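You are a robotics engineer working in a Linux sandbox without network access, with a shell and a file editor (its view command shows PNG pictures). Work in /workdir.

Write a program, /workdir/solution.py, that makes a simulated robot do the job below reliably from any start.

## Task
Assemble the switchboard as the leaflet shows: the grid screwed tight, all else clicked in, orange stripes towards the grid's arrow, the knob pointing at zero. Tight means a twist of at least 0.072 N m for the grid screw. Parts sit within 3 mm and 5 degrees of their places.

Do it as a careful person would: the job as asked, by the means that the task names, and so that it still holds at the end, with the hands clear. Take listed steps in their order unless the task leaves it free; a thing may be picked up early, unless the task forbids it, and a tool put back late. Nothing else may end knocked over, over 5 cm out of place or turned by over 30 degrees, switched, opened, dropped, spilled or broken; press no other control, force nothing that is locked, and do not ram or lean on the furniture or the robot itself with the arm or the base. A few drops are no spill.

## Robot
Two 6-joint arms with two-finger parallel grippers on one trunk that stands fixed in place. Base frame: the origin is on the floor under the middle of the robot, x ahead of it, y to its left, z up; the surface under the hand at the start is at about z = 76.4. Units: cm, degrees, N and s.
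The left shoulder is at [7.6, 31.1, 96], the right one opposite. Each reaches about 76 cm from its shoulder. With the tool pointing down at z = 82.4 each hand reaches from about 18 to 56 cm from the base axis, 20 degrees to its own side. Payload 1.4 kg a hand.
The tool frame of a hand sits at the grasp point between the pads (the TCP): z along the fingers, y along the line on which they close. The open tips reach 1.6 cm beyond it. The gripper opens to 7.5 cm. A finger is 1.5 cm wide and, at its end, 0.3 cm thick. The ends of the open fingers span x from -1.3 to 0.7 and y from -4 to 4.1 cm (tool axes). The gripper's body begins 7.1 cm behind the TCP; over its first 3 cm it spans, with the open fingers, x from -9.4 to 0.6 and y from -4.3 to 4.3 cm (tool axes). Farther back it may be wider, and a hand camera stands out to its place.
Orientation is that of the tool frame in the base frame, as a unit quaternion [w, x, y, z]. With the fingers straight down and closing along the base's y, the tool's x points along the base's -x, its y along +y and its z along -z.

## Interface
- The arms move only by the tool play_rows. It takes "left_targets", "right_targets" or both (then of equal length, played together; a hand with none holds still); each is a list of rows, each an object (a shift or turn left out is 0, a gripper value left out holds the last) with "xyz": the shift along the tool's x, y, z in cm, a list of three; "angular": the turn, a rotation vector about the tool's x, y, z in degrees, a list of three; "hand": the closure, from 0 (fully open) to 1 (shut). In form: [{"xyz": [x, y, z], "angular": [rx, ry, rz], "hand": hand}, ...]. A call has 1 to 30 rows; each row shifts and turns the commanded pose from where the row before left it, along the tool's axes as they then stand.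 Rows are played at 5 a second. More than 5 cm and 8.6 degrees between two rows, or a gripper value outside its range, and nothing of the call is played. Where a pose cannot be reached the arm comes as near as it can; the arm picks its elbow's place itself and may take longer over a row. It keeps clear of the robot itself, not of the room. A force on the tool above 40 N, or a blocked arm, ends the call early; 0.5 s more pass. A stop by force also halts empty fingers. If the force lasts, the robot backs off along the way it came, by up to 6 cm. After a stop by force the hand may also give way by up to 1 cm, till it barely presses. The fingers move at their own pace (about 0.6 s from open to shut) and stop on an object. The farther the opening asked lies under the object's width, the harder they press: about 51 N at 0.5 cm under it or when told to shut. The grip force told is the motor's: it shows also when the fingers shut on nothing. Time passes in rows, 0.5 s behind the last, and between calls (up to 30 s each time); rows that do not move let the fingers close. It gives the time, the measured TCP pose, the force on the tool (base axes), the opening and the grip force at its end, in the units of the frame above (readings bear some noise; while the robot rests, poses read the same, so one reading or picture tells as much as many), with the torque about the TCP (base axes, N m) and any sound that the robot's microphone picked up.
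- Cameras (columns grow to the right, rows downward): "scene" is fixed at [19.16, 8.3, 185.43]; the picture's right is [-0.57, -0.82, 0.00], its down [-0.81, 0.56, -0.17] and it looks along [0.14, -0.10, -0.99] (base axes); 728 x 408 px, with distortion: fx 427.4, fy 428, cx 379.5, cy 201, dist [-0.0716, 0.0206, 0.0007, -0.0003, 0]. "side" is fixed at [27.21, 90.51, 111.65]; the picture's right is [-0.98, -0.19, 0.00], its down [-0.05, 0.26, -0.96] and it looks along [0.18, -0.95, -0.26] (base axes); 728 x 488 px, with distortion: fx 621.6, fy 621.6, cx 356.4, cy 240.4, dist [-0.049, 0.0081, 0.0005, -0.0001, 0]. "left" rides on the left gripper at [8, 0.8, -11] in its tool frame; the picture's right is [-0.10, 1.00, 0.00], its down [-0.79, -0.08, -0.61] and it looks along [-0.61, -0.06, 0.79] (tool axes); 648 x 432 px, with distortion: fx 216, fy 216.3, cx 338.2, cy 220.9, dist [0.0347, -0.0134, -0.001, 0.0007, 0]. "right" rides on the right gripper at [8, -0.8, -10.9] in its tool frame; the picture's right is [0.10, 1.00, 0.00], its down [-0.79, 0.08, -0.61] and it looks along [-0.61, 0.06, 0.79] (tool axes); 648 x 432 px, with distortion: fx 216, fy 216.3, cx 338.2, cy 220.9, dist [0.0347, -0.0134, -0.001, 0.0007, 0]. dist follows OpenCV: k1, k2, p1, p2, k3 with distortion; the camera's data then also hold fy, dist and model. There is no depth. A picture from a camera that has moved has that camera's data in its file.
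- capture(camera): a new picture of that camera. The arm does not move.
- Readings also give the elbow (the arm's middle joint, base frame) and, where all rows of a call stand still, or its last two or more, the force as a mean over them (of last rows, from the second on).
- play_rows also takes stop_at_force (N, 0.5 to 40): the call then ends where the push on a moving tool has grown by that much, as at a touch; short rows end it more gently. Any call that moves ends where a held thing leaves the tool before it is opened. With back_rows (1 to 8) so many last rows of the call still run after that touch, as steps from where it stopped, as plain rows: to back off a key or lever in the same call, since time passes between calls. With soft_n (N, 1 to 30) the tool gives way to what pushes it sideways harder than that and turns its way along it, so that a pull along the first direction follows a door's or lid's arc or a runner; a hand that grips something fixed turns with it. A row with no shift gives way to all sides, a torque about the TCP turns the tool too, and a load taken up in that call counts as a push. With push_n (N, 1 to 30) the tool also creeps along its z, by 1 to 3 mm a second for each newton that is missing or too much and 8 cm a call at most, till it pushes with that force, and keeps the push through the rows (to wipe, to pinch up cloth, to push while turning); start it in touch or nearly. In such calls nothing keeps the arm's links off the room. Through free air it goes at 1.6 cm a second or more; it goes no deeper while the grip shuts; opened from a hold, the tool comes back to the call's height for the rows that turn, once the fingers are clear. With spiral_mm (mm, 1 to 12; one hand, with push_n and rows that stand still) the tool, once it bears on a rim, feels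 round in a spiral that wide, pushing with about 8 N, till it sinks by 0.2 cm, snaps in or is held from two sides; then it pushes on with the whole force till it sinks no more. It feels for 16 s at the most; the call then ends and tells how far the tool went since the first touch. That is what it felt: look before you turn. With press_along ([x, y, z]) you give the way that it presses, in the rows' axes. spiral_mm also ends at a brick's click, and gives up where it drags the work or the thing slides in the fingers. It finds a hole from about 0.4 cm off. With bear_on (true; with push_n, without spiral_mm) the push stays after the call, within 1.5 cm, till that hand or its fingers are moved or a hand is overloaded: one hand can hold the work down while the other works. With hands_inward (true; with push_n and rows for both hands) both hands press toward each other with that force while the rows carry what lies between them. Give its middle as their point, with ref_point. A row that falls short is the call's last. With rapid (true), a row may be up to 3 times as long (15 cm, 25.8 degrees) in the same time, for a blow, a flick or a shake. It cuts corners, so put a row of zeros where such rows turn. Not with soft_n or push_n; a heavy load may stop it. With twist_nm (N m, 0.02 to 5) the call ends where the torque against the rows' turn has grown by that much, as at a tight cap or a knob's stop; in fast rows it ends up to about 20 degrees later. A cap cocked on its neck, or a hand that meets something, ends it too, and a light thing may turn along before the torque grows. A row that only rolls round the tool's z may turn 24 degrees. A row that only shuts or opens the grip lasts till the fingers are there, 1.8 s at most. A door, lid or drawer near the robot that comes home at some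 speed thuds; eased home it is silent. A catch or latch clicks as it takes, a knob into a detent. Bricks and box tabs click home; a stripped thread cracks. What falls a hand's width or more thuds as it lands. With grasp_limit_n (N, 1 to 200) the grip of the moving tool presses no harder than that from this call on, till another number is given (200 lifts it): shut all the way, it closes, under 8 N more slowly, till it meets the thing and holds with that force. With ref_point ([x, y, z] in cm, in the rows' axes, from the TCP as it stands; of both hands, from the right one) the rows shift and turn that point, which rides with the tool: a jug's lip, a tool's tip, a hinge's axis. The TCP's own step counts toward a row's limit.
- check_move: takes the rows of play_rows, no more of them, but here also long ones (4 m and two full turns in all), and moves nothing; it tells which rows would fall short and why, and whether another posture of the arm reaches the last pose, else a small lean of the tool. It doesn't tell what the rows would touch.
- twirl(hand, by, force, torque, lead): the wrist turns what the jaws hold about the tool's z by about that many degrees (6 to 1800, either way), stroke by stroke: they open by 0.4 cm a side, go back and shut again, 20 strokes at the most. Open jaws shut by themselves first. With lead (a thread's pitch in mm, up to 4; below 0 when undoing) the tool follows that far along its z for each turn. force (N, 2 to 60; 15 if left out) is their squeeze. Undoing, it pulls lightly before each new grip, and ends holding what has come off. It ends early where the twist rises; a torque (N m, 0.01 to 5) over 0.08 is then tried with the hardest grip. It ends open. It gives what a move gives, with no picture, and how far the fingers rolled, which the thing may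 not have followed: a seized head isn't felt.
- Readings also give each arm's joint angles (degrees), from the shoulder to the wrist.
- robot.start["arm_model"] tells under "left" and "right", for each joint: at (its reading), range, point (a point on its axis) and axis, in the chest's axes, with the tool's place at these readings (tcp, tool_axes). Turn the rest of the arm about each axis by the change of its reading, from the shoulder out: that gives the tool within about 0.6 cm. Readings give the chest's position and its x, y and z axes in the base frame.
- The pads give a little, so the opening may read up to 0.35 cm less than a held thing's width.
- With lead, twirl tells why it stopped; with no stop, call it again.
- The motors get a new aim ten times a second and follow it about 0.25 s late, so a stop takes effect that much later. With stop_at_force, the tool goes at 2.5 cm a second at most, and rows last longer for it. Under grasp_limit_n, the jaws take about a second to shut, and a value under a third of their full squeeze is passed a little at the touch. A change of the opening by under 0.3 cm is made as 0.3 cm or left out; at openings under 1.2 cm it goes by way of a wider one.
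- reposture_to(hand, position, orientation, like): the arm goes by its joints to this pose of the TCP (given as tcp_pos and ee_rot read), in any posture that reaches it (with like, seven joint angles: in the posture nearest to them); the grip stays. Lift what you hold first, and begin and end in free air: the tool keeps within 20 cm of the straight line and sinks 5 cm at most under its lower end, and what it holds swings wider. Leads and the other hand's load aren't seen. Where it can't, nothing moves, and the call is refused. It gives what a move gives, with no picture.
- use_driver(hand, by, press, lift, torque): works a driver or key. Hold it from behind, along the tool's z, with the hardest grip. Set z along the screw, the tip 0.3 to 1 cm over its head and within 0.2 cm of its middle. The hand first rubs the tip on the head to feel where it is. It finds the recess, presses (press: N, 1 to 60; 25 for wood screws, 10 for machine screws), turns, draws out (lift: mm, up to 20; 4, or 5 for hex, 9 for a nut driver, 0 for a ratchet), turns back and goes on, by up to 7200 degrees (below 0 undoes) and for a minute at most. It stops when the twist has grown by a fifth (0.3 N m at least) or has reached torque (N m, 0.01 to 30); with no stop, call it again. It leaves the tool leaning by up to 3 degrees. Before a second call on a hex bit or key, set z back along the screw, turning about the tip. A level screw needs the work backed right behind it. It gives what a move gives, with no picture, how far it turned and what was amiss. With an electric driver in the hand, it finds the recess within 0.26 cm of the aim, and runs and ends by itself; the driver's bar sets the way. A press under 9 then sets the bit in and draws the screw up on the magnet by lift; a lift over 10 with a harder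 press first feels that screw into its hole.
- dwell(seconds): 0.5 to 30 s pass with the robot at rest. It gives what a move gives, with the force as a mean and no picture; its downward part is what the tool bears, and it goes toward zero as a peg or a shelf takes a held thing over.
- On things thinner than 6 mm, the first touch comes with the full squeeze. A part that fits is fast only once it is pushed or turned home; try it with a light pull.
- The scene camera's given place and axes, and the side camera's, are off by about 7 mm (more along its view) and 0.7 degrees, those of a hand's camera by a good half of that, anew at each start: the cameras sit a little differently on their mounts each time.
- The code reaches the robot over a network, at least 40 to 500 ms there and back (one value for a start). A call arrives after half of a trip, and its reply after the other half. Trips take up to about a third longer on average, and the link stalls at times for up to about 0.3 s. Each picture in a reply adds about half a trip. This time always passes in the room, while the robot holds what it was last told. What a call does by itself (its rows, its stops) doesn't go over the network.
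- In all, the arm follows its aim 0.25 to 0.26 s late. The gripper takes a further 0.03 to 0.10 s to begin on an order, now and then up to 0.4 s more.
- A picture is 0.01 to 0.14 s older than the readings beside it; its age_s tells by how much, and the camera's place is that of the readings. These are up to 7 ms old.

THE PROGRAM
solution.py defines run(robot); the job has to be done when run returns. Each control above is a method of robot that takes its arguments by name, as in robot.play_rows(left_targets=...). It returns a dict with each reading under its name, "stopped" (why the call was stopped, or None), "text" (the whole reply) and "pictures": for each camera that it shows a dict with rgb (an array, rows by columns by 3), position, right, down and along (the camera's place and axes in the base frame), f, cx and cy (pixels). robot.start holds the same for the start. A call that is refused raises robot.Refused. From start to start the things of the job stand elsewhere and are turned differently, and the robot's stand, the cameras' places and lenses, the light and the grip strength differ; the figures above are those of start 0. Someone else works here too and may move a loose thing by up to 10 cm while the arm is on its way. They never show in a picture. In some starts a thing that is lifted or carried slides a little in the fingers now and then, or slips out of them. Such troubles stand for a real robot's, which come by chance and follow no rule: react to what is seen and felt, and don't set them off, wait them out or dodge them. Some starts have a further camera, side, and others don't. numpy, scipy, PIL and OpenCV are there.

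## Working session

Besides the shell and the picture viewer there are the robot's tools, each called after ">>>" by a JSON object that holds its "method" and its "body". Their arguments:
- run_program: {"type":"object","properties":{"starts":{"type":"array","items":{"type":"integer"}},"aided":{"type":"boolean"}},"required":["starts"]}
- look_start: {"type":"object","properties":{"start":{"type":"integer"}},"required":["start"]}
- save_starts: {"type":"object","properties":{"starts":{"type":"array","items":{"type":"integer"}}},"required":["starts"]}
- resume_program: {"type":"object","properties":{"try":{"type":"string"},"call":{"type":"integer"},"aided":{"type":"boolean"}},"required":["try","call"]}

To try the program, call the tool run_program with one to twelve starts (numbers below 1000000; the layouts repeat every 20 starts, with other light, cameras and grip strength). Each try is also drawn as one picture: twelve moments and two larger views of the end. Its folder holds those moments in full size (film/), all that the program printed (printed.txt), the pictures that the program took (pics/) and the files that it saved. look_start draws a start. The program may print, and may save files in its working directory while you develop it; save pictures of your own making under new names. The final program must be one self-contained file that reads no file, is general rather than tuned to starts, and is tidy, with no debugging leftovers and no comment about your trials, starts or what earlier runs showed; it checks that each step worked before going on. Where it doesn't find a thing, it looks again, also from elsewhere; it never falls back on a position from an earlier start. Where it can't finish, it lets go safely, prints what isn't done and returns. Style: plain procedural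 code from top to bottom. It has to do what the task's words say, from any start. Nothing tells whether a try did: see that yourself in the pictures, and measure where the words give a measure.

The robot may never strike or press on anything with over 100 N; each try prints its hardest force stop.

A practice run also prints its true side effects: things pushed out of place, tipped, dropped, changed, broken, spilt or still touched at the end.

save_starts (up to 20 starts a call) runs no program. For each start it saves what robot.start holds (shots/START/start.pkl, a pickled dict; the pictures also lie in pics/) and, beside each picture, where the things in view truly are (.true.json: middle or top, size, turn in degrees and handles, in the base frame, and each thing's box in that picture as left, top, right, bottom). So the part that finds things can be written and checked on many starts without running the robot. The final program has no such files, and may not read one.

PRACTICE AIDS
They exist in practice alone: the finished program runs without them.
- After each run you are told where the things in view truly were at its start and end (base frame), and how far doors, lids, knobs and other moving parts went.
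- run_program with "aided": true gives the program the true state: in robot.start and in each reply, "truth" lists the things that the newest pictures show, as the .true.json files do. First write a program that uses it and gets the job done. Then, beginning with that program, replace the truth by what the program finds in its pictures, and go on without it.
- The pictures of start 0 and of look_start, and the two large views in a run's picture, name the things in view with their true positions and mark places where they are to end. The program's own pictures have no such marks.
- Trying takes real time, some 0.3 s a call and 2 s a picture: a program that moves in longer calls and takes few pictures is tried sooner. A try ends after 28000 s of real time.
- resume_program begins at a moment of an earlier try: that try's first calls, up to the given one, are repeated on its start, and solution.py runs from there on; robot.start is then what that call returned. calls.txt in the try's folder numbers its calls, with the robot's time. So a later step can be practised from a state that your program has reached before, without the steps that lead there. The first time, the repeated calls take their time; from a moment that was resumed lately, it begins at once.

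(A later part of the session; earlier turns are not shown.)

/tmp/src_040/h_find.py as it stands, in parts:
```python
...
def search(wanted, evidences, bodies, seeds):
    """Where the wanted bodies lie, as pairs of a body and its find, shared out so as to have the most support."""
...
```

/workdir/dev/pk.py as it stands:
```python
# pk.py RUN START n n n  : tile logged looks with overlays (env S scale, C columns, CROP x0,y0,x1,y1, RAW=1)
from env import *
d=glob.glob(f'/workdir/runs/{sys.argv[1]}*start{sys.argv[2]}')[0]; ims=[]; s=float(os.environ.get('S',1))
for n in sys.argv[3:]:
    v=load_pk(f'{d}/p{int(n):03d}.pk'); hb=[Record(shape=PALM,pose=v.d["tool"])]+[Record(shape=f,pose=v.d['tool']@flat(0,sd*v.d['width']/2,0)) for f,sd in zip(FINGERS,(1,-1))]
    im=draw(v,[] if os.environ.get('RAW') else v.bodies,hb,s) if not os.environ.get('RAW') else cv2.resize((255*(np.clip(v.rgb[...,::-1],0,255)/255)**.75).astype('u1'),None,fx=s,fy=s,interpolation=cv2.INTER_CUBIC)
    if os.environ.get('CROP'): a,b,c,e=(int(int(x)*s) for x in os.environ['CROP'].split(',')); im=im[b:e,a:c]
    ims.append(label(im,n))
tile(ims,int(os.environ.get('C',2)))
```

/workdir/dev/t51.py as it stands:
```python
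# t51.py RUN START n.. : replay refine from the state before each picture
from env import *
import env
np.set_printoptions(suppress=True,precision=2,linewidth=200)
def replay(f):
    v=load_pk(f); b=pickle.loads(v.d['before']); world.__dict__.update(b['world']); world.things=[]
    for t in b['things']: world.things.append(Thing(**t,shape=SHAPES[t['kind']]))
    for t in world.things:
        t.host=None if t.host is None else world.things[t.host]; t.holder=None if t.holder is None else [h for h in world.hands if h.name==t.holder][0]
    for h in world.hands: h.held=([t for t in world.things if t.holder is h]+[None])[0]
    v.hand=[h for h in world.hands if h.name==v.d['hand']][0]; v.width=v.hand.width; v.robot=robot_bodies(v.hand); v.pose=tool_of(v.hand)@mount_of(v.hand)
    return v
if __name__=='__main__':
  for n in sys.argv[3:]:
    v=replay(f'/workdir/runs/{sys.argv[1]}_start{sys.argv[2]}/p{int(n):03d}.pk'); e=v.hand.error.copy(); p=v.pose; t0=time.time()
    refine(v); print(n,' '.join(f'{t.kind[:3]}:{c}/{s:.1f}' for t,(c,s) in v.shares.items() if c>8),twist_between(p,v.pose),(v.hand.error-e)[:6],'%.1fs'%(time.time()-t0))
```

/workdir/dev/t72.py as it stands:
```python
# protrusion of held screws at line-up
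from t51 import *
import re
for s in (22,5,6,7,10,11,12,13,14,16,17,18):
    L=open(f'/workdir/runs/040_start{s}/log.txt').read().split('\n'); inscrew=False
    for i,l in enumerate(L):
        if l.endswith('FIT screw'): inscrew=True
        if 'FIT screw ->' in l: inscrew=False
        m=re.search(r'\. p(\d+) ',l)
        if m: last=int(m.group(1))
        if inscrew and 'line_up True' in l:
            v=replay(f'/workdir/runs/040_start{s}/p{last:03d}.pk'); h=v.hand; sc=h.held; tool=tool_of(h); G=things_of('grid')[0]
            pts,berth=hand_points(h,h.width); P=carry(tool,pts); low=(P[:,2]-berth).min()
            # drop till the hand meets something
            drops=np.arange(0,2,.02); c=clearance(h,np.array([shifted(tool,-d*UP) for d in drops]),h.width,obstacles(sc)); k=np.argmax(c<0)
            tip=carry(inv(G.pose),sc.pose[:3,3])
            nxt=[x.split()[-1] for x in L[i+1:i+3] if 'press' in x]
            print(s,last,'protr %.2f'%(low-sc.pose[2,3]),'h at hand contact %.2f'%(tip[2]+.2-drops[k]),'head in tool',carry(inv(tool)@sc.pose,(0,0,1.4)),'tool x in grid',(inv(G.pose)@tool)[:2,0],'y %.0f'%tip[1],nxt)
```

```bash
cd /workdir/dev; python3 t72.py; grep -h "driver\[" ../runs/043_start*/log.txt ../runs/040_start*/log.txt | grep -c LOST
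```

```text
22 42 protr 0.78 h at hand contact -0.08 head in tool [ 0.02 -0.    1.13] tool x in grid [ 0.66 -0.66] y 8 ['0.09']
22 50 protr 0.72 h at hand contact -0.01 head in tool [0.21 0.01 1.13] tool x in grid [ 0.47 -0.81] y -8 ['0.16']
5 53 protr 0.82 h at hand contact -0.11 head in tool [0.61 0.   1.5 ] tool x in grid [ 0.63 -0.62] y 8 ['0.13']
5 61 protr 0.76 h at hand contact -0.05 head in tool [ 0.08 -0.01  1.13] tool x in grid [ 0.47 -0.81] y -8 ['0.17']
6 46 protr 0.67 h at hand contact 0.05 head in tool [ 0.53 -0.    1.31] tool x in grid [-0.23 -0.85] y 8 ['0.23']
7 41 protr 0.68 h at hand contact 0.02 head in tool [ 0.1  -0.    1.09] tool x in grid [-0.6  0.6] y 8 ['0.15']
7 48 protr 0.71 h at hand contact -0.07 head in tool [ 0.19 -0.    1.07] tool x in grid [-0.6 -0.6] y -8 ['0.18']
10 47 protr 0.48 h at hand contact 0.23 head in tool [0.72 0.01 1.26] tool x in grid [ 0.6 -0.6] y 8 ['0.50', '0.49']
10 50 protr 0.45 h at hand contact 0.26 head in tool [0.75 0.02 1.24] tool x in grid [ 0.6 -0.6] y 8 ['0.45', '0.48']
10 53 protr 0.42 h at hand contact 0.28 head in tool [0.78 0.01 1.22] tool x in grid [ 0.6 -0.6] y 8 ['0.53', '0.53']
10 61 protr 0.61 h at hand contact 0.10 head in tool [0.61 0.   1.27] tool x in grid [ 0.63 -0.63] y 8 ['0.32']
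10 73 protr 0.67 h at hand contact 0.05 head in tool [0.59 0.01 1.33] tool x in grid [ 0.23 -0.85] y -8 ['0.33']
11 40 protr 0.73 h at hand contact -0.03 head in tool [ 0.01 -0.    1.07] tool x in grid [0.47 0.81] y 8 ['0.16']
12 54 protr 0.70 h at hand contact 0.00 head in tool [ 0.4  -0.01  1.27] tool x in grid [-0.44 -0.77] y 8 ['0.15']
12 61 protr 0.74 h at hand contact -0.03 head in tool [ 0.06 -0.    1.09] tool x in grid [ 0.47 -0.81] y -8 ['0.08']
13 41 protr 0.69 h at hand contact -0.03 head in tool [0.19 0.   1.05] tool x in grid [-0.57 -0.57] y 8 ['0.09']
14 43 protr 0.64 h at hand contact 0.07 head in tool [ 0.16 -0.    1.  ] tool x in grid [-0.62 -0.62] y 8 ['0.76', '0.15']
14 53 protr 0.64 h at hand contact 0.07 head in tool [0.18 0.   1.  ] tool x in grid [-0.82 -0.22] y -8 ['0.21']
16 46 protr 0.48 h at hand contact 0.24 head in tool [ 0.62 -0.02  1.18] tool x in grid [-0.6 -0.6] y 8 ['0.37']
16 61 protr 0.71 h at hand contact -0.01 head in tool [ 0.53 -0.01  1.41] tool x in grid [0.85 0.  ] y -8 ['0.19']
17 42 protr 0.75 h at hand contact -0.05 head in tool [0.19 0.01 1.15] tool x in grid [ 0.81 -0.47] y 8 ['0.07']
17 50 protr 0.79 h at hand contact -0.09 head in tool [0.08 0.   1.13] tool x in grid [ 0.48 -0.83] y -8 ['0.07']
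18 41 protr 0.72 h at hand contact -0.01 head in tool [0.06 0.   1.05] tool x in grid [-0.68  0.68] y 8 ['0.17']
18 48 protr 0.79 h at hand contact -0.08 head in tool [ 0.01 -0.    1.13] tool x in grid [ 0.47 -0.81] y -8 ['0.22']
0
```

```bash
cd /workdir; cat src/j_plan.py | sed -n '18,217p'
```

```text
       for kind in sum(LOOKALIKES, ())})

# Where on the pads that point may lie (the tool's x and z), and a cost.
CONTACTS = ((0.1, 1.08, 0), (-0.3, 1.08, 0.05), (0.15, 1.35, 0.2), (0.4, 1.22, 0.15), (-0.6, 0.98, 0.15),
            (0.52, 1.42, 0.5), (-0.33, 1.4, 0.5))
ROUND, EITHER_WAY = ("screw", "knob"), ("screw", "fuse", "indicator")
STAGING_COST, BENCH = 2.5, np.array([40.0, 0.0, 0.0])


@functools.lru_cache(None)
def grips_of(kind):
    """All tool poses in a part's frame, but for turns that leave the part's shape as it is."""
    grips, body = [], Record(shape=SHAPES[kind], pose=np.eye(4))
    for way, centre, width, cost, final in PINCHES[kind]:
        pitch, contact = lattice(range(-180, 180, 4 if kind == "screw" else 6), range(len(CONTACTS))).T
        x, z, more = np.array(CONTACTS)[contact.astype(int)].T
        tools = pose(centre, turn(way)) @ pointing((0, 0, 0), 0, pitch) @ poses(-np.c_[x, 0 * x, z], np.eye(3))
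        free = clearance(world.hands[0], tools, width + 0.5, [body]) > 0.07
        grips += [Record(tool=tools[k], centre=np.array(centre, float), way=way, width=width,
                         cost=cost + more[k] if free[k] else np.inf, final=final and free[k] and abs(pitch[k]) < 55)
                  for k in range(len(tools))]
    return grips


def ease(hand, tools, floor, height_at, least_room=3):
    """A cost for each tool pose; it is infinite where the arm cannot get there or the hand plainly meets something."""
    points, berth = hand_points(hand, 1.5)
    outer, bulk = ConvexHull(points).vertices, np.vstack([PALM_POINTS[::3], carry(hand.mount, CAMERA_POINTS)])
    cost, some = np.full(tools.shape[:-2], np.inf), tools[..., 2, 2] < -0.5
    lowest = (tools[some][:, 2] @ np.c_[points[outer], np.ones(len(outer))].T - berth[outer]).min(1)
    some[some] = lowest > np.broadcast_to(floor, cost.shape)[some]
    tools = tools[some]
    room, tilt = joint_room(joints_for(hand, tools)), np.degrees(np.arccos(np.clip(-tools[:, 2, 2], -1, 1)))
    placed = bulk @ np.swapaxes(tools[:, :3, :3], 1, 2) + tools[:, None, :3, 3]
    fits = (room > least_room) & (placed[..., 2] > height_at(placed) + 0.6).all(1)
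    cost[some] = np.where(fits, 6 / (np.abs(room) + 3) + 0.35 * (tilt / 45) ** 2, np.inf)
    return cost


def seat_costs(hand, part, tools, grips, height_at):
    """For each turn of the part and each grip: the cost of putting it home. A steep tool and camera are best,
    and for pressing a wrist that stands over the part."""
    cost = ease(hand, tools, BOARD_Z + 2, height_at, 4) + [0 if grip.final else np.inf for grip in grips]
    sight = -tools[..., 2, :3] @ unit((0, 0, 1.2) - hand.mount[:3, 3])
    tilt, slant = (np.degrees(np.arccos(np.clip(cosine, -1, 1))) for cosine in (-tools[..., 2, 2], sight))
    cost += (np.maximum(tilt - 20, 0) / 16) ** 2 + 0.6 * (slant / 45) ** 2
    levers = wrist_levers(joints_for(hand, tools[np.isfinite(cost)])) * (0, 0, 0, 1, 1.3, 1) * (part.kind != "screw")
    cost[np.isfinite(cost)] += np.clip((norm(levers, axis=1) - 3.5) / 2.5, 0, 2.2) ** 2
    widths = np.broadcast_to([grip.width for grip in grips], cost.shape)
    for width in np.unique(widths[np.isfinite(cost)]):
        for opening in (width - 0.2, loose_opening(width)):
            some = np.isfinite(cost) & (widths == width)
            if some.any():
                cost[some] += np.where(clearance(hand, tools[some], opening, obstacles(part)) > 0.03, 0, np.inf)
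    return cost


def loose_opening(width):
    return max(width + 0.55, 2.2)


def free_places(part, seat, height_at):
    """A few level places with room round them, handy for both arms, where the part can be set down: x, y, z, cost."""
    half, ways = part.shape.high[:2], circle(0, 0, 1, 32)
    extent = 1 / np.abs(ways @ seat[:2, :2] / half).max(1) if part.shape.radius > 6 else np.full(32, norm(half))
    places = lattice(np.arange(20 + extent[0], 58, 1.5), np.arange(-42, 43, 1.5))
    level, margins = height_at(places), np.arange(-extent.max(), 12, 0.7)
    rings = np.maximum(extent + margins[:, None], 0)[..., None] * ways
    rises = height_at(places[:, None, None] + rings) - level[:, None, None]
    uneven, crowded = (np.abs(rises) > 0.1).mean(2), (rises > 1.2).mean(2)
    cost = (6 * uneven[:, margins < 3.5].mean(1) + 4 * crowded.mean(1) + 0.8 * (level < BOARD_Z - 0.1)
            + norm(places - seat[:2, 3], axis=1) / 40 + (np.maximum(norm(places - (6, 0), axis=1) - 30, 0) / 25) ** 2
            + (places[:, 1] / 35) ** 2 + np.maximum(28 - places[:, 0], 0) / 4)
    cost[uneven[:, margins < 1.3].any(1) | (level > BOARD_Z + 0.1)] = np.inf
    chosen = []
    while len(chosen) < 8 and np.isfinite(cost.min()):
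        chosen.append(np.r_[places[cost.argmin()], level[cost.argmin()], cost.min()])
        cost[norm(places - chosen[-1][:2], axis=1) < 8] = np.inf
    return np.reshape(chosen, (-1, 4))


def stages_of(part, seat, places, way):
    """Ways to set the part down when it is pinched this way: the poses in which it is let go, slightly tipped
    perhaps, and those in which it comes to rest. A large part stays square to its seat."""
    shape = part.shape
    rests = (78, -78) if part.kind == "screw" else (0,) if shape.radius > 6 else (0, 90, -90, 180)
    tips = (0, 20, -20, 42, -42) if part.kind == "screw" else (0,) if shape.radius > 6 else (0, 8, -8, 16, -16)
    headings = yaw_of(seat) + way[2] + np.arange(0, 360, 180 if shape.radius > 6 else 24)
    place, heading, rest = lattice(range(len(places)), headings, rests).T
    place = places[place.astype(int)]

    def frames(angles):
        axes = turns(2, heading) @ turns(1, angles) @ turn(way).T
        lowest = (axes[:, 2] @ (shape.corners - shape.middle).T).min(1)
        return poses(place[:, :3] - np.outer(lowest, UP) - axes @ shape.middle, axes)

    return Record(rest=frames(rest), release=np.array([frames(rest + tip * np.sign(rest + 0.1)) for tip in tips]),
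                  floor=place[:, 2], cost=0.4 * place[:, 3] + np.abs(tips)[:, None] / max(max(tips), 1))


def onward_costs(stages, grips, seats, seat, height_at):
    """For each turn of the part: what it would cost to get it home from each stage, or a guess where it can't be."""
    useful = np.flatnonzero(np.isfinite(seats).any((0, 1)))
    tilt = np.degrees(np.arccos(np.clip(stages.rest[:, 2, 2], -1, 1)))
    best = np.tile(9 + tilt / 22 + norm(stages.rest[:, :2, 3] - seat[:2, 3], axis=1) / 12, (seats.shape[1], 1))
    for (index, hand), half in itertools.product(enumerate(world.hands), (0, 1)) if len(useful) else ():
        tools = stages.rest[:, None] @ (flat(0, 0, 0, 180 * half) @ np.array([grips[g].tool for g in useful]))
        picks = ease(hand, tools, stages.floor[:, None] + 0.03, height_at, 6) + [grips[g].cost for g in useful]
        turned = np.roll(seats[index], half * seats.shape[1] // 2, axis=0)[:, useful]
        best = np.minimum(best, (picks + turned[:, None]).min(2))
    return best


def way_out(hand, tool, opening, bodies, ways, margin=0.03):
    """The first of the shifts by which the open hand can come to the tool pose and leave it."""
    for way in ways:
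        tools = poses(tool[:3, 3] + np.vstack([np.outer((0, 0.15, 0.4, 0.7, 1), way), way + UP]), tool[:3, :3])
        if (joint_room(joints_for(hand, tools[:-1])) > 1).all() and (clearance(hand, tools, opening, bodies) > margin).all():
            return way
    return None


def approach_of(hand, part, tool, width, margin):
    """The opening with which to come to the part, and the shift that leads away from it; None if there is no room."""
    others, back = obstacles(part), -tool[:3, 2]
    sideways, corners = unit(np.cross(tool[:3, 1], UP)), carry(part.pose, part.shape.corners)
    sideways *= np.sign(sideways[0])
    ways = [3.5 * UP, 3.5 * back, 2 * UP + 2 * unit(back * (1, 1, 0)), 4 * sideways + 1.5 * UP, 5.5 * sideways + 0.1 * UP]
    least = min(0.9, gaps(corners, [SHELF]).min() - 0.12)
    ways = [way for way in ways if min(gaps(corners + shift, [SHELF]).min() for shift in (way / 3, way, way + 3 * UP)) > least]
    if clearance(hand, tool[None], width, others)[0] > margin:
        for opening in np.minimum(width + np.array([1.6, 0.9, 2.6]), FULL_OPENING):
            way = way_out(hand, tool, opening, others + [part], ways, margin)
            if way is not None:
                return opening, way
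    return None


def best_stage(plan, part, stages, spin, turned, height_at):
    """Adds to the plan where to set the part down, should it not go home at once; returns the cost from there on."""
    plan.release = None
    if stages is not None:
        tools = stages.release @ inv(plan.hold @ turned)
        costs = STAGING_COST + stages.cost + stages.onward[spin] + ease(plan.hand, tools, stages.floor + 0.03, height_at)
        for at in zip(*np.unravel_index(np.argsort(costs, axis=None)[:6], costs.shape)):
            if costs[at] < np.inf and way_out(plan.hand, tools[at], plan.width + 1.2, obstacles(part), [3.5 * UP]) is not None:
                plan.release, plan.rest = tools[at], stages.rest[at[1]] @ inv(turned)
                plan.floor = stages.floor[at[1]]
                return costs[at]
    return np.inf


def plan_move(part, seat, unease=0.0, margin=0.03):
    """The best way to move the part: home if that goes well, else to a place where it lies better.

    Unease adds chance to the costs, so that what has failed is not simply done again. The margin that the hand
    keeps from other things shrinks where there is no other way."""
    grips, spins = grips_of(part.kind), np.arange(0, 360, 15 if part.kind in ROUND else 180)
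    turned = poses(np.zeros(3), turns(2, spins))
    held = np.array([grip.tool for grip in grips])
    heights, wide_heights = relief(obstacles(part), BENCH, 60, 0.6), relief(obstacles(part), BENCH, 60, 1.0, 5)
    seats = np.array([seat_costs(hand, part, (seat @ turned)[:, None] @ held, grips, heights) for hand in world.hands])
    seat_spin = np.indices(seats.shape)[1]
    if part.kind in EITHER_WAY:
        seat_spin[:], seats[:] = seats.argmin(1)[:, None], seats.min(1)[:, None]
    places = free_places(part, seat, heights)
    stages = {way: stages_of(part, seat, places, way) for way in {grip.way for grip in grips} if len(places)}
    for each in stages.values():
        each.onward = onward_costs(each, grips, seats, seat, wide_heights)
    least = STAGING_COST + min((each.onward.min() + each.cost.min() for each in stages.values()), default=np.inf)

    # A lying screw that is out of reach for a square pinch is fetched askew; the fingers turn it as they close.
    askew = range(-110, 115, 5) if part.kind == "screw" and abs(part.pose[2, 2]) < 0.96 else (0,)
    random, offers = np.random.default_rng(int(100 * unease)), []
    floor = min(carry(part.pose, part.shape.corners)[:, 2].min(), BOARD_Z) - 0.9 * (part.kind != "screw")
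    for (index, hand), skew in itertools.product(enumerate(world.hands), askew):
        pivot = carry(part.pose, grips[0].centre)
        frames = nudged(part.pose, np.r_[0, 0, 0, 0, 0, skew], pivot) @ turned
        level = np.argsort(np.abs(frames[:, 2, 1]))[:2 if skew else None]
        tools = frames[level, None] @ held
        picks = (ease(hand, tools, floor, heights, 1.5) + [grip.cost for grip in grips] + np.sqrt(abs(skew)) / 2 + 0.2 * hand.parked
                 + 4 * np.abs(tools[..., 2, 1]) + unease * random.random((len(level), len(grips) // len(CONTACTS))).repeat(len(CONTACTS), 1))
        direct = seats[index, level] + (np.inf if skew else 0)
        offers += [(picks[s, g] + min(direct[s, g], least), picks[s, g], direct[s, g], index, level[s], g, tools[s, g])
                   for s, g in np.argwhere(np.isfinite(picks))]
    best = Record(cost=np.inf)
    for bound, pick, direct, index, s, g, tool in sorted(offers, key=lambda offer: offer[0])[:4000]:
        if bound > best.cost - 0.1:
            break
        hand, grip = world.hands[index], grips[g]
        plan = Record(hand=hand, grip=inv(part.pose) @ tool, hold=inv(turned[s] @ grip.tool), width=grip.width,
                      centre=carry(turned[s], grip.centre), spin=flat(0, 0, 0, spins[seat_spin[index, s, g]] - spins[s]))
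        staged = best_stage(plan, part, stages.get(grip.way), s, turned[s], wide_heights)
        plan.cost, plan.home = pick + min(direct, staged), direct <= staged
        approach = approach_of(hand, part, tool, grip.width, margin) if plan.cost < best.cost else None
        if approach is not None:
            best, (plan.opening, plan.away) = plan, approach
    if np.isfinite(best.cost):
        return best
    return plan_move(part, seat, unease, margin - 0.1) if margin > -0.15 else None
```

```bash
cd /workdir; cat > dev/t92.py <<'E'
import glob,re,sys
for d in sorted(glob.glob(f'/workdir/runs/{sys.argv[1]}_start*')):
    L=open(d+'/log.txt').read().split('\n'); ins=False; ev=[]; r=[]
    for l in L:
        if l.endswith('FIT screw'): ins=True
        if 'FIT screw ->' in l: ins=False
        if not ins: continue
        if ' plan ' in l: ev=[]; plan=re.sub(r'.*plan (.)\w+ (.)\w+ cost \S+ tilt (\d+) hold (\d+) (w\S+).*pad \[ *(\S+).*',r'\2 t\3 h\4 \5 x\6',l)
        m=re.search(r'refit (\S+) cov (\d+)',l)
        if m: ev.append(m[1]+'/'+m[2])
        if 'FAILED' in l: ev.append(l.split()[2]+'F')
        m=re.search(r'take (\w+) w (\S+) g (\S+) .*?(TRUE d(.*) yaw \S+ tilt (\d+))?$',l)
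        if m and (m[1]=='False' or len(sys.argv)>2): print(d[-2:],l.split()[1],plan,'|',*ev,'|',m[1],m[2],re.sub(' +',' ',m[5] or ''),m[6])
E
python3 dev/t92.py 043
```

```text
20 c171 H t48 h28 w0.8 x0.4 | 0.50/92 sightF | False 2.38 [-0.04 -0.04 0.09] 78
20 c184 H t48 h28 w0.8 x0.4 | 0.73/91 0.43/86 sightF | False 2.38 [-0.05 0.03 -0.04] 78
21 c425 s t42 h120 w0.8 x0.52 | 0.15/37 sightF | False 2.39 [0.07 0.1 0.81] 78
21 c435 s t40 h116 w0.8 x0.4 | 0.12/39 sightF | False 2.42 [0.09 0.1 0.81] 78
21 c444 s t43 h120 w0.8 x0.4 | 0.27/37 sightF | False 2.44 [0.08 0.11 0.82] 78
21 c453 s t38 h116 w0.8 x0.52 | 0.37/58 sightF | False 2.44 [0.15 0.1 0.86] 78
21 c485 s t5 h84 w0.8 x0.15 | 0.51/119 0.46/141 sightF | False 2.44 [-0.02 0.33 0.58] 78
28 c181 H t47 h32 w0.8 x0.52 | 0.46/98 sightF | False 2.42 [-0.07 -0.03 0.14] 78
28 c226 H t47 h32 w0.8 x0.52 | 0.57/94 0.45/89 sightF | False 2.39 [-0.04 -0.34 0.02] 78
29 c310 H t36 h36 w0.8 x0.1 | 0.62/111 0.40/114 sightF | False 2.44 [-0.03 -0.05 0.01] 0
29 c319 H t36 h36 w0.8 x0.1 | 0.60/111 0.45/114 sightF | False 2.41 [-0.01 -0.01 0.02] 0
29 c329 H t36 h36 w0.8 x0.1 | 0.59/112 0.37/115 sightF | False 2.38 [-0.02 -0.02 -0. ] 0
29 c338 H t36 h36 w0.8 x0.1 | 0.60/111 0.48/114 sightF | False 2.38 [-0.01 0.01 0.02] 0
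29 c348 H t36 h36 w0.8 x0.1 | 0.63/112 0.38/110 sightF | False 2.44 [-0.08 0.08 -0.01] 0
30 c394 H t48 h32 w0.8 x0.52 | 0.39/99 sightF | False 2.37 [-0.24 -0.23 0.18] 78
30 c405 H t47 h32 w0.8 x0.52 | 0.75/98 0.35/93 sightF | False 2.43 [-0.29 -0.36 0.07] 78
30 c413 H t48 h28 w0.8 x0.4 | 0.45/98 sightF | False 2.37 [-0.16 -0.16 0.02] 78
30 c422 H t49 h24 w0.8 x0.4 | 0.36/95 sightF | False 2.37 [-0.12 -0.15 -0.01] 78
31 c98 s t33 h112 w0.8 x0.4 | 0.77/128 0.69/71 | False 2.41 [-0.52 -0. -0.17] 78
31 c113 s t30 h108 w0.8 x0.4 | 0.72/148 0.75/132 | False 2.41 [-0.46 0.65 -0.05] 78
31 c256 H t56 h20 w0.8 x0.4 | 0.28/116 sightF | False 2.38 [-11.48 -1.43 0.36] 78
31 c265 s t11 h84 w0.8 x0.4 | 0.32/125 sightF | False 2.38 [-10.91 -1.06 0.18] 78
31 c273 H t57 h32 w0.8 x0.52 | 0.38/78 sightF | False 2.38 [-11.91 -2.51 1.39] 78
31 c280 s t29 h112 w0.3 x0.52 | 0.30/121 sightF | False 1.22 [-11.82 -2.04 0.82] 78
31 c287 s t31 h108 w0.3 x0.52 | 0.30/118 sightF | False 1.26 [-11.81 -2.04 0.82] 78
31 c347 s t15 h80 w0.8 x0.52 | 0.00/0 0.00/0 | False 1.69 [7.85 1.44 3.24] 78
35 c157 s t6 h84 w0.8 x0.15 | 0.59/122 0.47/153 sightF | False 2.4 [-0.11 0.1 0.12] 78
36 c97 H t38 h16 w0.8 x0.52 | 0.29/11 0.24/5 | False 1.7 [ 9.02 -11.4 -0.37] 78
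36 c106 s t32 h92 w0.8 x0.52 | 0.19/147 sightF | False 2.39 [ 7.88 -14.21 -1.89] 78
36 c148 s t16 h96 w0.8 x0.52 | 0.52/96 0.55/108 | False 3.4 [ 9.39 -19.45 -2.03] 78
36 c157 s t22 h100 w0.8 x0.4 | 0.54/49 0.44/105 sightF | False 2.37 [ 9.46 -19.2 -2.18] 78
36 c182 H t48 h28 w0.8 x0.4 | 0.01/97 sightF | False 2.39 [-7.4 0.48 0.08] 78
39 c320 s t31 h48 w0.8 x0.4 | 0.29/49 sightF | False 2.44 [-0.17 0.02 0.04] 78
39 c426 H t47 h32 w0.8 x0.52 | 0.46/102 sightF | False 2.44 [0.02 0.06 0.11] 78
```

```bash
cd /workdir; W=150 L=70 X="MISSED" ./sec 040 11 screw 2 | tail -n +12 | grep -v afresh; sed -n '/^def let_fall/,/^$/p' src/*.py
```

```text
c133 take True w 0.76 g 51.1 slip [-0.16 0. -0.16 0. -0.37 0.] TRUE d[-0.24 0.04 -0.02] yaw -149 tilt 78
c140 set_down screw[47.6, -4.5, 77.6] yaw 71 tilt 78
c144 inspect True screw[46.6, -0.7, 77.7] yaw -95 tilt 78 TRUE d[0.39 -3.84 -0.02] yaw -112 tilt 78
c144 plan right HOME cost 4.3 tilt 40 hold 40 w0.8 open 1.7 pad [0.52 1.42] away [0. 0. 3.5]
c149 . p54 r ALL OFF
c149 refit 0.62 cov 27 [-0.16 0.01 0. 0.03 -0.04 -3.01]
c153 refit 0.58 cov 60 [-0.09 -0. -0.02 0.16 -0.02 0.]
c158 take True w 0.5 g 50.6 slip [0.06 0. -0.07 0. 0.04 0.] TRUE d[0.73 -3.6 -3.13] yaw -112 tilt 78
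c159 said: stopped in row 22 (right hand): the held thing left the tool
c159 travel FAILED right
c159 line_up False off [0.25 0.21 -2.7 6.33 -17.68 16.17] TRUE d[12.84 -3.87 -0.65] yaw -112 tilt 78
c159 put_home False off [0.25 0.21 -2.7 -12.3 -18.92 120.05] TRUE d[12.84 -3.87 -0.65] yaw -112 tilt 78
c159 seek screw
c168 . p62 l pla:105/0.4 
c171 seek -> True
c171 screw[37.0, 11.3, 78.0] yaw -159 tilt 78 TRUE d[-2.72 3.55 3.01] yaw 30 tilt 0
c176 inspect False screw[37.0, 11.3, 78.0] yaw -159 tilt 78 TRUE d[-2.73 3.52 3.] yaw 30 tilt 0
c176 seek screw
c178 seek -> True
c178 screw[38.4, 14.0, 81.5] yaw -97 tilt 78 TRUE d[-4.16 0.84 -0.48] yaw 30 tilt 0
c182 inspect False screw[38.4, 14.0, 81.5] yaw -97 tilt 78 TRUE d[-4.17 0.84 -0.48] yaw 30 tilt 0
c182 FIT screw -> False cpu 91
def let_fall(hand):
    """Tells whether the hand has just lost its load, which then counts as lost below the hand."""
    part = hand.held
    if part is None or hand.width > 0.5 * hand.held_width:
        return False
    set_holder(part, None)
    part.pose, part.lost = shifted(part.pose, (BOARD_Z + 1 - middle_of(part)[2]) * UP), True
    return True
```

```bash
cd /workdir; ./odd 043 21 | cut -c1-170 | head -90
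```

```text
== 043_start21
c158 line_up False off [0.04 -0.14 3.88 -0.06 -0.29 -0.08] 
c199 said: stopped in row 18 (right hand): the force on the tool passed its limit at 44 N (the readings are from after the stop)
c200 said: stopped in row 5 (right hand): the force on the tool passed its limit at 46 N (the readings are from after the stop)
c201 said: stopped in row 4 (right hand): the force on the tool passed its limit at 51 N (the readings are from after the stop)
c201 travel FAILED right
c231 seek -> False
c294 seek -> False
c294 put_home False off [-12.84 -51.04 15.48 44.43 -15.15 -160.44] 
c301 settle FAILED F [-5. -3. 32.]
c302 said: stopped in row 4 (right hand): the force on the tool passed its limit at 43 N (the readings are from after the stop)
c302 slide FAILED right room 43 F [-2. -0. 11.]
c303 said: right hand out of reach, approached as far as the arm can: row 1 (row 1: the arm can't take that pose from this posture; short by 0.0 cm an
c374 seek -> False
c404 inspect False screw[41.6, -6.0, 77.6] yaw -110 tilt 78 TRUE d[1.71 0.75 3.83] yaw -162 tilt 3
```

```bash
cd /workdir; sed -n '/c14[0-9] /,/c232 /p' runs/043_start21/log.txt | sed -E 's/ +/ /g' | cut -c1-190 | grep -v sink | head -70
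```

```text
 301 c158 . p47 r box:65/0.0 gri:192/0.0 MISSED box grid 
 301 c158 refit 0.30 cov 70 [-0.1 0.18 -0.14 0. 0. 0. ]
 301 c158 line_up False off [ 0.04 -0.14 3.88 -0.06 -0.29 -0.08] 
 301 c158 seek box
 312 c161 . p48 l pla:219/0.0 MISSED plate 
 315 c163 . p49 l pla:157/0.0 MISSED plate 
 321 c165 afresh fuse [ 0. 0.2 -0. 0.02 -0.01 -0.12] 48/0.61
 321 c165 . p50 l pla:77/0.0 kno:82/0.0 reg:53/0.0 MISSED plate knob regulator 
 328 c167 . p51 l pla:83/0.0 kno:38/0.0 ind:56/0.0 reg:82/0.0 MISSED plate knob indicator regulator ALL OFF
 331 c169 . p52 l pla:82/0.0 kno:37/0.0 ind:57/0.0 reg:81/0.0 MISSED plate knob indicator regulator ALL OFF
 340 c171 . p53 l pla:111/0.0 MISSED plate 
 344 c173 . p54 l 
 347 c175 . p55 l pla:256/0.0 kno:60/0.0 ind:62/0.0 reg:77/0.0 MISSED plate knob indicator regulator ALL OFF
 351 c177 . p56 l pla:257/0.0 kno:61/0.0 ind:40/0.0 reg:77/0.0 MISSED plate knob indicator regulator ALL OFF
 354 c179 . p57 l pla:222/0.0 kno:61/0.0 ind:80/0.0 reg:71/0.0 MISSED plate knob indicator regulator ALL OFF
 358 c181 . p58 l pla:220/0.0 kno:61/0.0 ind:80/0.0 reg:71/0.0 MISSED plate knob indicator regulator ALL OFF
 369 c184 . p59 r pla:315/0.0 kno:75/0.0 reg:79/0.0 MISSED plate knob regulator ALL OFF
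 372 c186 . p60 r pla:316/0.0 kno:75/0.0 reg:76/0.0 MISSED plate knob regulator ALL OFF
 386 c189 . p61 l 
 390 c191 . p62 l pla:48/0.0 MISSED plate ALL OFF
 393 c193 . p63 l pla:49/0.0 MISSED plate ALL OFF
 397 c195 . p64 l pla:271/0.0 reg:67/0.0 MISSED plate regulator ALL OFF
 400 c197 . p65 l pla:273/0.0 reg:66/0.0 MISSED plate regulator ALL OFF
 418 c199 said: stopped in row 18 (right hand): the force on the tool passed its limit at 44 N (the readings are from after the stop)
 419 c200 said: stopped in row 5 (right hand): the force on the tool passed its limit at 46 N (the readings are from after the stop)
 421 c201 said: stopped in row 4 (right hand): the force on the tool passed its limit at 51 N (the readings are from after the stop)
 421 c201 travel FAILED right
 421 c202 afresh board [-0.16 -0.05 -0. 0. 0. -0.34] 70/0.65
 421 c202 . p66 r pla:320/0.0 ind:80/0.0 MISSED plate indicator ALL OFF
 424 c204 afresh board [-0.24 -0.06 -0. 0. 0. -0.2 ] 69/0.66
 424 c204 . p67 r pla:320/0.0 ind:104/0.0 MISSED plate indicator ALL OFF
 434 c207 . p68 l pla:401/0.0 kno:83/0.0 soc:44/0.3 reg:66/0.0 MISSED plate knob socket regulator ALL OFF
 438 c209 . p69 l pla:401/0.0 kno:83/0.0 soc:43/0.3 reg:67/0.0 MISSED plate knob socket regulator ALL OFF
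 444 c211 . p70 l pla:117/0.0 MISSED plate 
 453 c213 . p71 l pla:188/0.0 kno:111/0.0 reg:41/0.1 MISSED plate knob regulator ALL OFF
 456 c215 . p72 l pla:192/0.0 kno:111/0.0 reg:40/0.1 MISSED plate knob regulator ALL OFF
 460 c217 . p73 l pla:228/0.0 ind:89/0.0 reg:116/0.0 MISSED plate indicator regulator ALL OFF
 464 c219 . p74 l pla:221/0.0 ind:89/0.0 reg:117/0.0 MISSED plate indicator regulator ALL OFF
 468 c221 . p75 l pla:137/0.0 ind:102/0.0 reg:36/0.0 MISSED plate indicator regulator ALL OFF
 471 c223 . p76 l pla:136/0.0 ind:102/0.0 reg:36/0.0 MISSED plate indicator regulator ALL OFF
 482 c225 . p77 l 
 485 c227 . p78 l 
 494 c229 . p79 l 
 497 c231 . p80 l 
 497 c231 seek -> False
 497 c231 box[38.9, 6.7, 79.2] yaw 0 tilt 0 LOST 
 497 c231 seek box
 503 c233 . p81 l pla:260/0.0 kno:71/0.0 MISSED plate knob ALL OFF
 506 c235 . p82 l pla:257/0.0 kno:70/0.0 MISSED plate knob ALL OFF
 509 c237 . p83 l pla:311/0.0 kno:101/0.0 reg:87/0.0 MISSED plate knob regulator ALL OFF
 513 c239 . p84 l pla:312/0.0 kno:101/0.0 reg:87/0.0 MISSED plate knob regulator ALL OFF
 520 c241 . p85 l pla:201/0.0 kno:61/0.0 reg:34/0.0 MISSED plate knob regulator 
 524 c243 . p86 l 
 531 c245 . p87 l pla:51/0.0 MISSED plate 
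 534 c247 . p88 l 
 538 c249 . p89 l pla:281/0.0 kno:52/0.0 ind:82/0.0 reg:73/0.0 MISSED plate knob indicator regulator ALL OFF
 541 c251 . p90 l pla:280/0.0 kno:52/0.0 ind:80/0.0 reg:73/0.0 MISSED plate knob indicator regulator ALL OFF
 546 c253 . p91 l pla:75/0.0 kno:42/0.0 ind:99/0.0 reg:73/0.0 MISSED plate knob indicator regulator ALL OFF
 549 c255 . p92 l pla:75/0.0 kno:41/0.0 ind:100/0.0 reg:73/0.0 MISSED plate knob indicator regulator ALL OFF
 554 c257 . p93 l pla:272/0.0 kno:101/0.0 reg:138/0.0 MISSED plate knob regulator ALL OFF
 558 c259 . p94 l pla:260/0.0 kno:102/0.0 reg:135/0.0 MISSED plate knob regulator ALL OFF
 567 c261 . p95 l 
 570 c263 . p96 l 
 573 c265 . p97 l pla:209/0.0 MISSED plate ALL OFF
 575 c267 . p98 l pla:209/0.0 MISSED plate 
 575 c268 . p99 l pla:209/0.0 MISSED plate 
 583 c270 . p100 l pla:403/0.0 kno:82/0.0 soc:54/0.0 reg:75/0.0 MISSED plate knob socket regulator ALL OFF
 587 c272 . p101 l pla:404/0.0 kno:82/0.0 soc:54/0.0 reg:67/0.0 MISSED plate knob socket regulator ALL OFF
 592 c274 . p102 l pla:118/0.0 MISSED plate 
 599 c276 . p103 l pla:198/0.0 kno:107/0.0 reg:67/0.0 MISSED plate knob regulator ALL OFF
```

```bash
cd /workdir; cat src/g_ways.py
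```

```text
# ---------------------------------------------------------------- finding free ways for a hand

def lattice(*axes):
    return np.array(list(itertools.product(*axes)), float)


def along_edges(pieces, spacing):
    points = [np.linspace(a, b, 2 + int(norm(b - a) / spacing)) for part in pieces for a, b in part.edges]
    return np.unique(np.vstack(points).round(2), axis=0)


FINGER_POINTS = np.vstack([along_edges(FINGERS[0].pieces[:1], 0.7), along_edges(FINGERS[0].pieces[1:], 2.0)])
PALM_POINTS = np.vstack([lattice(np.linspace(-9.6, 1, 7), np.linspace(-5, 5, 7), [-6.2]),
                         lattice((-9.6, -4.3, 1), (-5, 0, 5), [-10]), lattice((-8, -1), (-3.5, 3.5), (-14, -19))])
CAMERA_POINTS = lattice((-1.6, 0, 1.6), (-1.6, 0, 1.6), (0.2, -3.2))
HEADROOM = Record(shape=SHAPES["table"], pose=flat(0, 0, BOARD_Z + 4.7))


def obstacles(*but):
    return scenery(but + tuple(hand.held for hand in world.hands))


def gaps(points, bodies, most=4.0):
    """Each point's distance from the nearest body, up to a limit."""
    result = np.full(len(points), most)
    low, high = points.min(0) - most, points.max(0) + most
    for body in bodies:
        shape, middle = body.shape, middle_of(body)
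        if norm(middle - np.clip(middle, low, high)) > shape.radius:
            continue
        local = (points - body.pose[:3, 3]) @ body.pose[:3, :3]
        near = np.flatnonzero(np.maximum(shape.low - local, local - shape.high).max(1) < result)
        if len(near):
            heights = shape.planes[:, :3] @ local[near].T.astype(np.float32) + shape.planes[:, 3:]
            result[near] = np.minimum(result[near], np.maximum.reduceat(heights, shape.first).min(0))
    return result


def hand_points(hand, opening):
    """Points all over the hand, and the berth that each wants: it grows away from the fingertips."""
    finger = FINGER_POINTS + (0, opening / 2, 0)
    points = np.vstack([finger, finger * (1, -1, 1), PALM_POINTS, carry(hand.mount, CAMERA_POINTS)])
    return points, 0.055 * norm(points[:, [0, 2]] - (0, 1.6), axis=1) - 0.03


def clearance(hand, tools, opening, bodies, load=None, most=1.5):
    """For each tool pose, the least gap between the hand with its load and the bodies, less the berth."""
    points, berth = hand_points(hand, opening)
    if load is not None:
        carried = carry(load.grip, along_edges(load.shape.pieces, 2.5)[::1 + len(load.shape.pieces) // 4])
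        points, berth = np.vstack([points, carried]), np.r_[berth, np.zeros(len(carried))]
    least = []
    for batch in np.array_split(tools, 1 + len(tools) // 200):
        placed = points @ np.swapaxes(batch[:, :3, :3], 1, 2) + batch[:, None, :3, 3]
        least.append((gaps(placed.reshape(-1, 3), bodies, most).reshape(len(batch), -1) - berth).min(1))
    return np.concatenate(least)


def lifted_joints(hand, tool, height):
    """The joints with the tool about that much higher; it moves in or out where the arm cannot go straight up."""
    inward = unit((hand.shoulder[:3, 3] - tool[:3, 3]) * (1, 1, 0))
    shifts = [height * (share * UP + back * inward) for share in (1, 0.7, 0.4, 0) for back in (0, 0.3, 0.6, -0.3)]
    joints = joints_for(hand, poses(tool[:3, 3] + shifts[:-3], tool[:3, :3]))
    return joints[np.argmax(joint_room(joints) > min(2.5, joint_room(joints[-1]) - 0.1))]


def sweep(hand, start, end):
    """Joints along the even way from one posture to another, spaced so that each step makes one row."""
    fine = np.linspace(start, end, 80)
    tools = arm_pose(fine)
    cosine = (np.einsum("nij,nij->n", tools[1:, :3, :3], tools[:-1, :3, :3]) - 1) / 2
    rows = np.r_[0, np.cumsum(np.maximum(norm(np.diff(tools[:, :3, 3], axis=0), axis=1) / 4.4,
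                                         np.degrees(np.arccos(np.clip(cosine, -1, 1))) / 8.2) + 1e-9)]
    return start + np.outer(np.interp(np.linspace(0, rows[-1], int(rows[-1]) + 2), rows, np.linspace(0, 1, 80)), end - start)


def route(hand, goal, opening):
    """Rows that rise as far as needed, cross over and come down at the goal. Long ways pass over everything."""
    ends, bodies = (tool_of(hand), goal), obstacles()
    bodies += [HEADROOM] * int(norm(ends[0][:2, 3] - goal[:2, 3]) > 10)
    width = hand.width if opening is None else max(opening, hand.width)

    def room(joints):
        return clearance(hand, true_pose(hand, np.array(joints)), width, bodies, hand.held, 4.0)

    steps = [[lifted_joints(hand, end, height) for height in (0, 1.5, 3, 5, 7, 10, 14)] for end in ends]
    steps = [joints[np.argmax(np.minimum(room(joints), 1.2)):] for joints in steps]
    for extra in range(5):
        way = sweep(hand, *(joints[min(extra, len(joints) - 1)] for joints in steps))
        from_ends = np.minimum(np.arange(len(way)), np.arange(len(way))[::-1])
        if (room(way) > np.minimum(1.1 + 0.5 * from_ends, 2.4)).all():
            break
    rise = between(ends[0], true_pose(hand, way[0]), 2.5) if norm(way[0] - hand.joints) > 0.5 else []
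    fall = between(true_pose(hand, way[-1]), goal, 2.0)
    rows = rows_through(hand, np.vstack([joints_for(hand, rise + [true_pose(hand, way[0])])[:-1], way[1:],
                                         joints_for(hand, fall)]))
    # The forearm sinks after its motor with a delay, so a way that bends the elbow ends with a pause.
    rows += [{} for _ in range(min(int((joints_for(hand, goal)[2] - way[:, 2].min()) / 7), 5))]
    if opening is not None:
        rows[min(len(rise), len(rows) - 1)]["hand"] = closure(opening)
    return rows


def travel(hand, goal, opening=None):
    """Take the hand to a pose, with the other one out of the way; tells whether it got there with its load."""
    if hand.parked:
        hand.parked = False
        for other in world.hands:
            if other is not hand and not other.parked:
                park(other)
    for _ in range(3):
        done = play(hand, route(hand, goal, opening))
        if let_fall(hand):
            return False
        if done and norm(tool_of(hand)[:3, 3] - goal[:3, 3]) < 1.5:
            return True
    return False


def let_fall(hand):
    """Tells whether the hand has just lost its load, which then counts as lost below the hand."""
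    part = hand.held
    if part is None or hand.width > 0.5 * hand.held_width:
        return False
    set_holder(part, None)
    part.pose, part.lost = shifted(part.pose, (BOARD_Z + 1 - middle_of(part)[2]) * UP), True
    return True


def park(hand):
    """Out of the other hand's way, and out of the scene camera's."""
    side = np.sign(hand.shoulder[1, 3])
    hand.parked = False
    travel(hand, pointing((26, 37 * side, 99), 15 * side, 10))
    hand.parked = True


def viewpoint(hand, point, distance, earlier=()):
    """A tool pose from which the camera sees the point past the fingers: steeply, unlike the earlier sight lines,
    and not far from where the hand is. Returns its cost and the pose."""
    yaw, pitch, lean, ahead, scale = lattice(range(-180, 180, 20), range(-30, 60, 12), (-20, 0, 20), (0, 14, 28), (1, 1.25)).T
    axes, mount = pointing((0, 0, 0), yaw, pitch, lean)[:, :3, :3], mount_of(hand)
    rays = np.einsum("nij,nj->ni", axes, turns(1, -ahead)[:, :, 2])
    eyes = point - distance * scale[:, None] * rays
    tools = poses(eyes - axes @ mount[:3, 3], axes)
    joints = joints_for(hand, tools)
    cost = ((np.degrees(np.arccos(np.clip(-rays[:, 2], -1, 1))) / 28) ** 2 + 3 * (scale - 1) + (ahead == 0) * 0.2
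            + np.abs(joints - hand.joints).max(1) / 110 + np.where(joint_room(joints) > 4, 0, np.inf))
    for line in earlier:
        cost += 2.5 * np.maximum(1 - np.degrees(np.arccos(np.clip(rays @ line, -1, 1))) / 38, 0)
    order, bodies = np.argsort(cost)[:np.isfinite(cost).sum()], obstacles()
    for first in range(0, min(len(order), 600), 30):
        some = order[first:first + 30]
        for index in some[clearance(hand, tools[some], FULL_OPENING, bodies, hand.held, 3.0) > 1.3]:
            depth, which, _, _ = cast(bodies, eyes[index], rays[index][None])
            if depth[0] > distance * scale[index] - 0.6 or norm(middle_of(bodies[which[0]]) - point) < 1.5:
                return cost[index], tools[index]
    return np.inf, None
```

```bash
cd /workdir; sed -n '/FIT screw/,/c158 .*seek box/p' runs/043_start21/log.txt | sed -E 's/ +/ /g' | cut -c1-150 | grep -v sink | tail -14; cd dev; S=0.75 C=3 python3 pk.py 043 21 45 46 47 48 50 54
```

```text
 3927 c1926 . p728 r 
 3930 c1928 . p729 r 
 3940 c1931 . p730 l 
 3942 c1933 . p731 l gri:127/0.3 MISSED grid 
 3948 c1935 . p732 l gri:235/0.3 roc:63/0.0 MISSED grid rocker 
 3952 c1937 . p733 l gri:97/0.4 MISSED grid 
 3952 c1937 seek -> False
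 3952 c1937 plate[53.0, -18.8, 78.8] yaw -0 tilt 0 LOST TRUE d[17.77 -0.89 3.09] yaw 18 tilt 3
 3952 c1937 FIT plate -> False cpu 1233
 3962 c1940 . p734 r 
 3962 c1940 RESULT the plate does not show in its place
 3962 c1940 AUDIT grid [ 0.02 0.3 -0.2 ] yaw 0.0 tilt 5 plate [-54.18 -42.22 -3.5 ] yaw -75.0 tilt 3 knob [0.01 0.4 0.25] yaw -1.0 tilt 5 screw [ 0.01
Not done: the plate does not show in its place
 3967 c1941 END cpu 1233 pics 734
```

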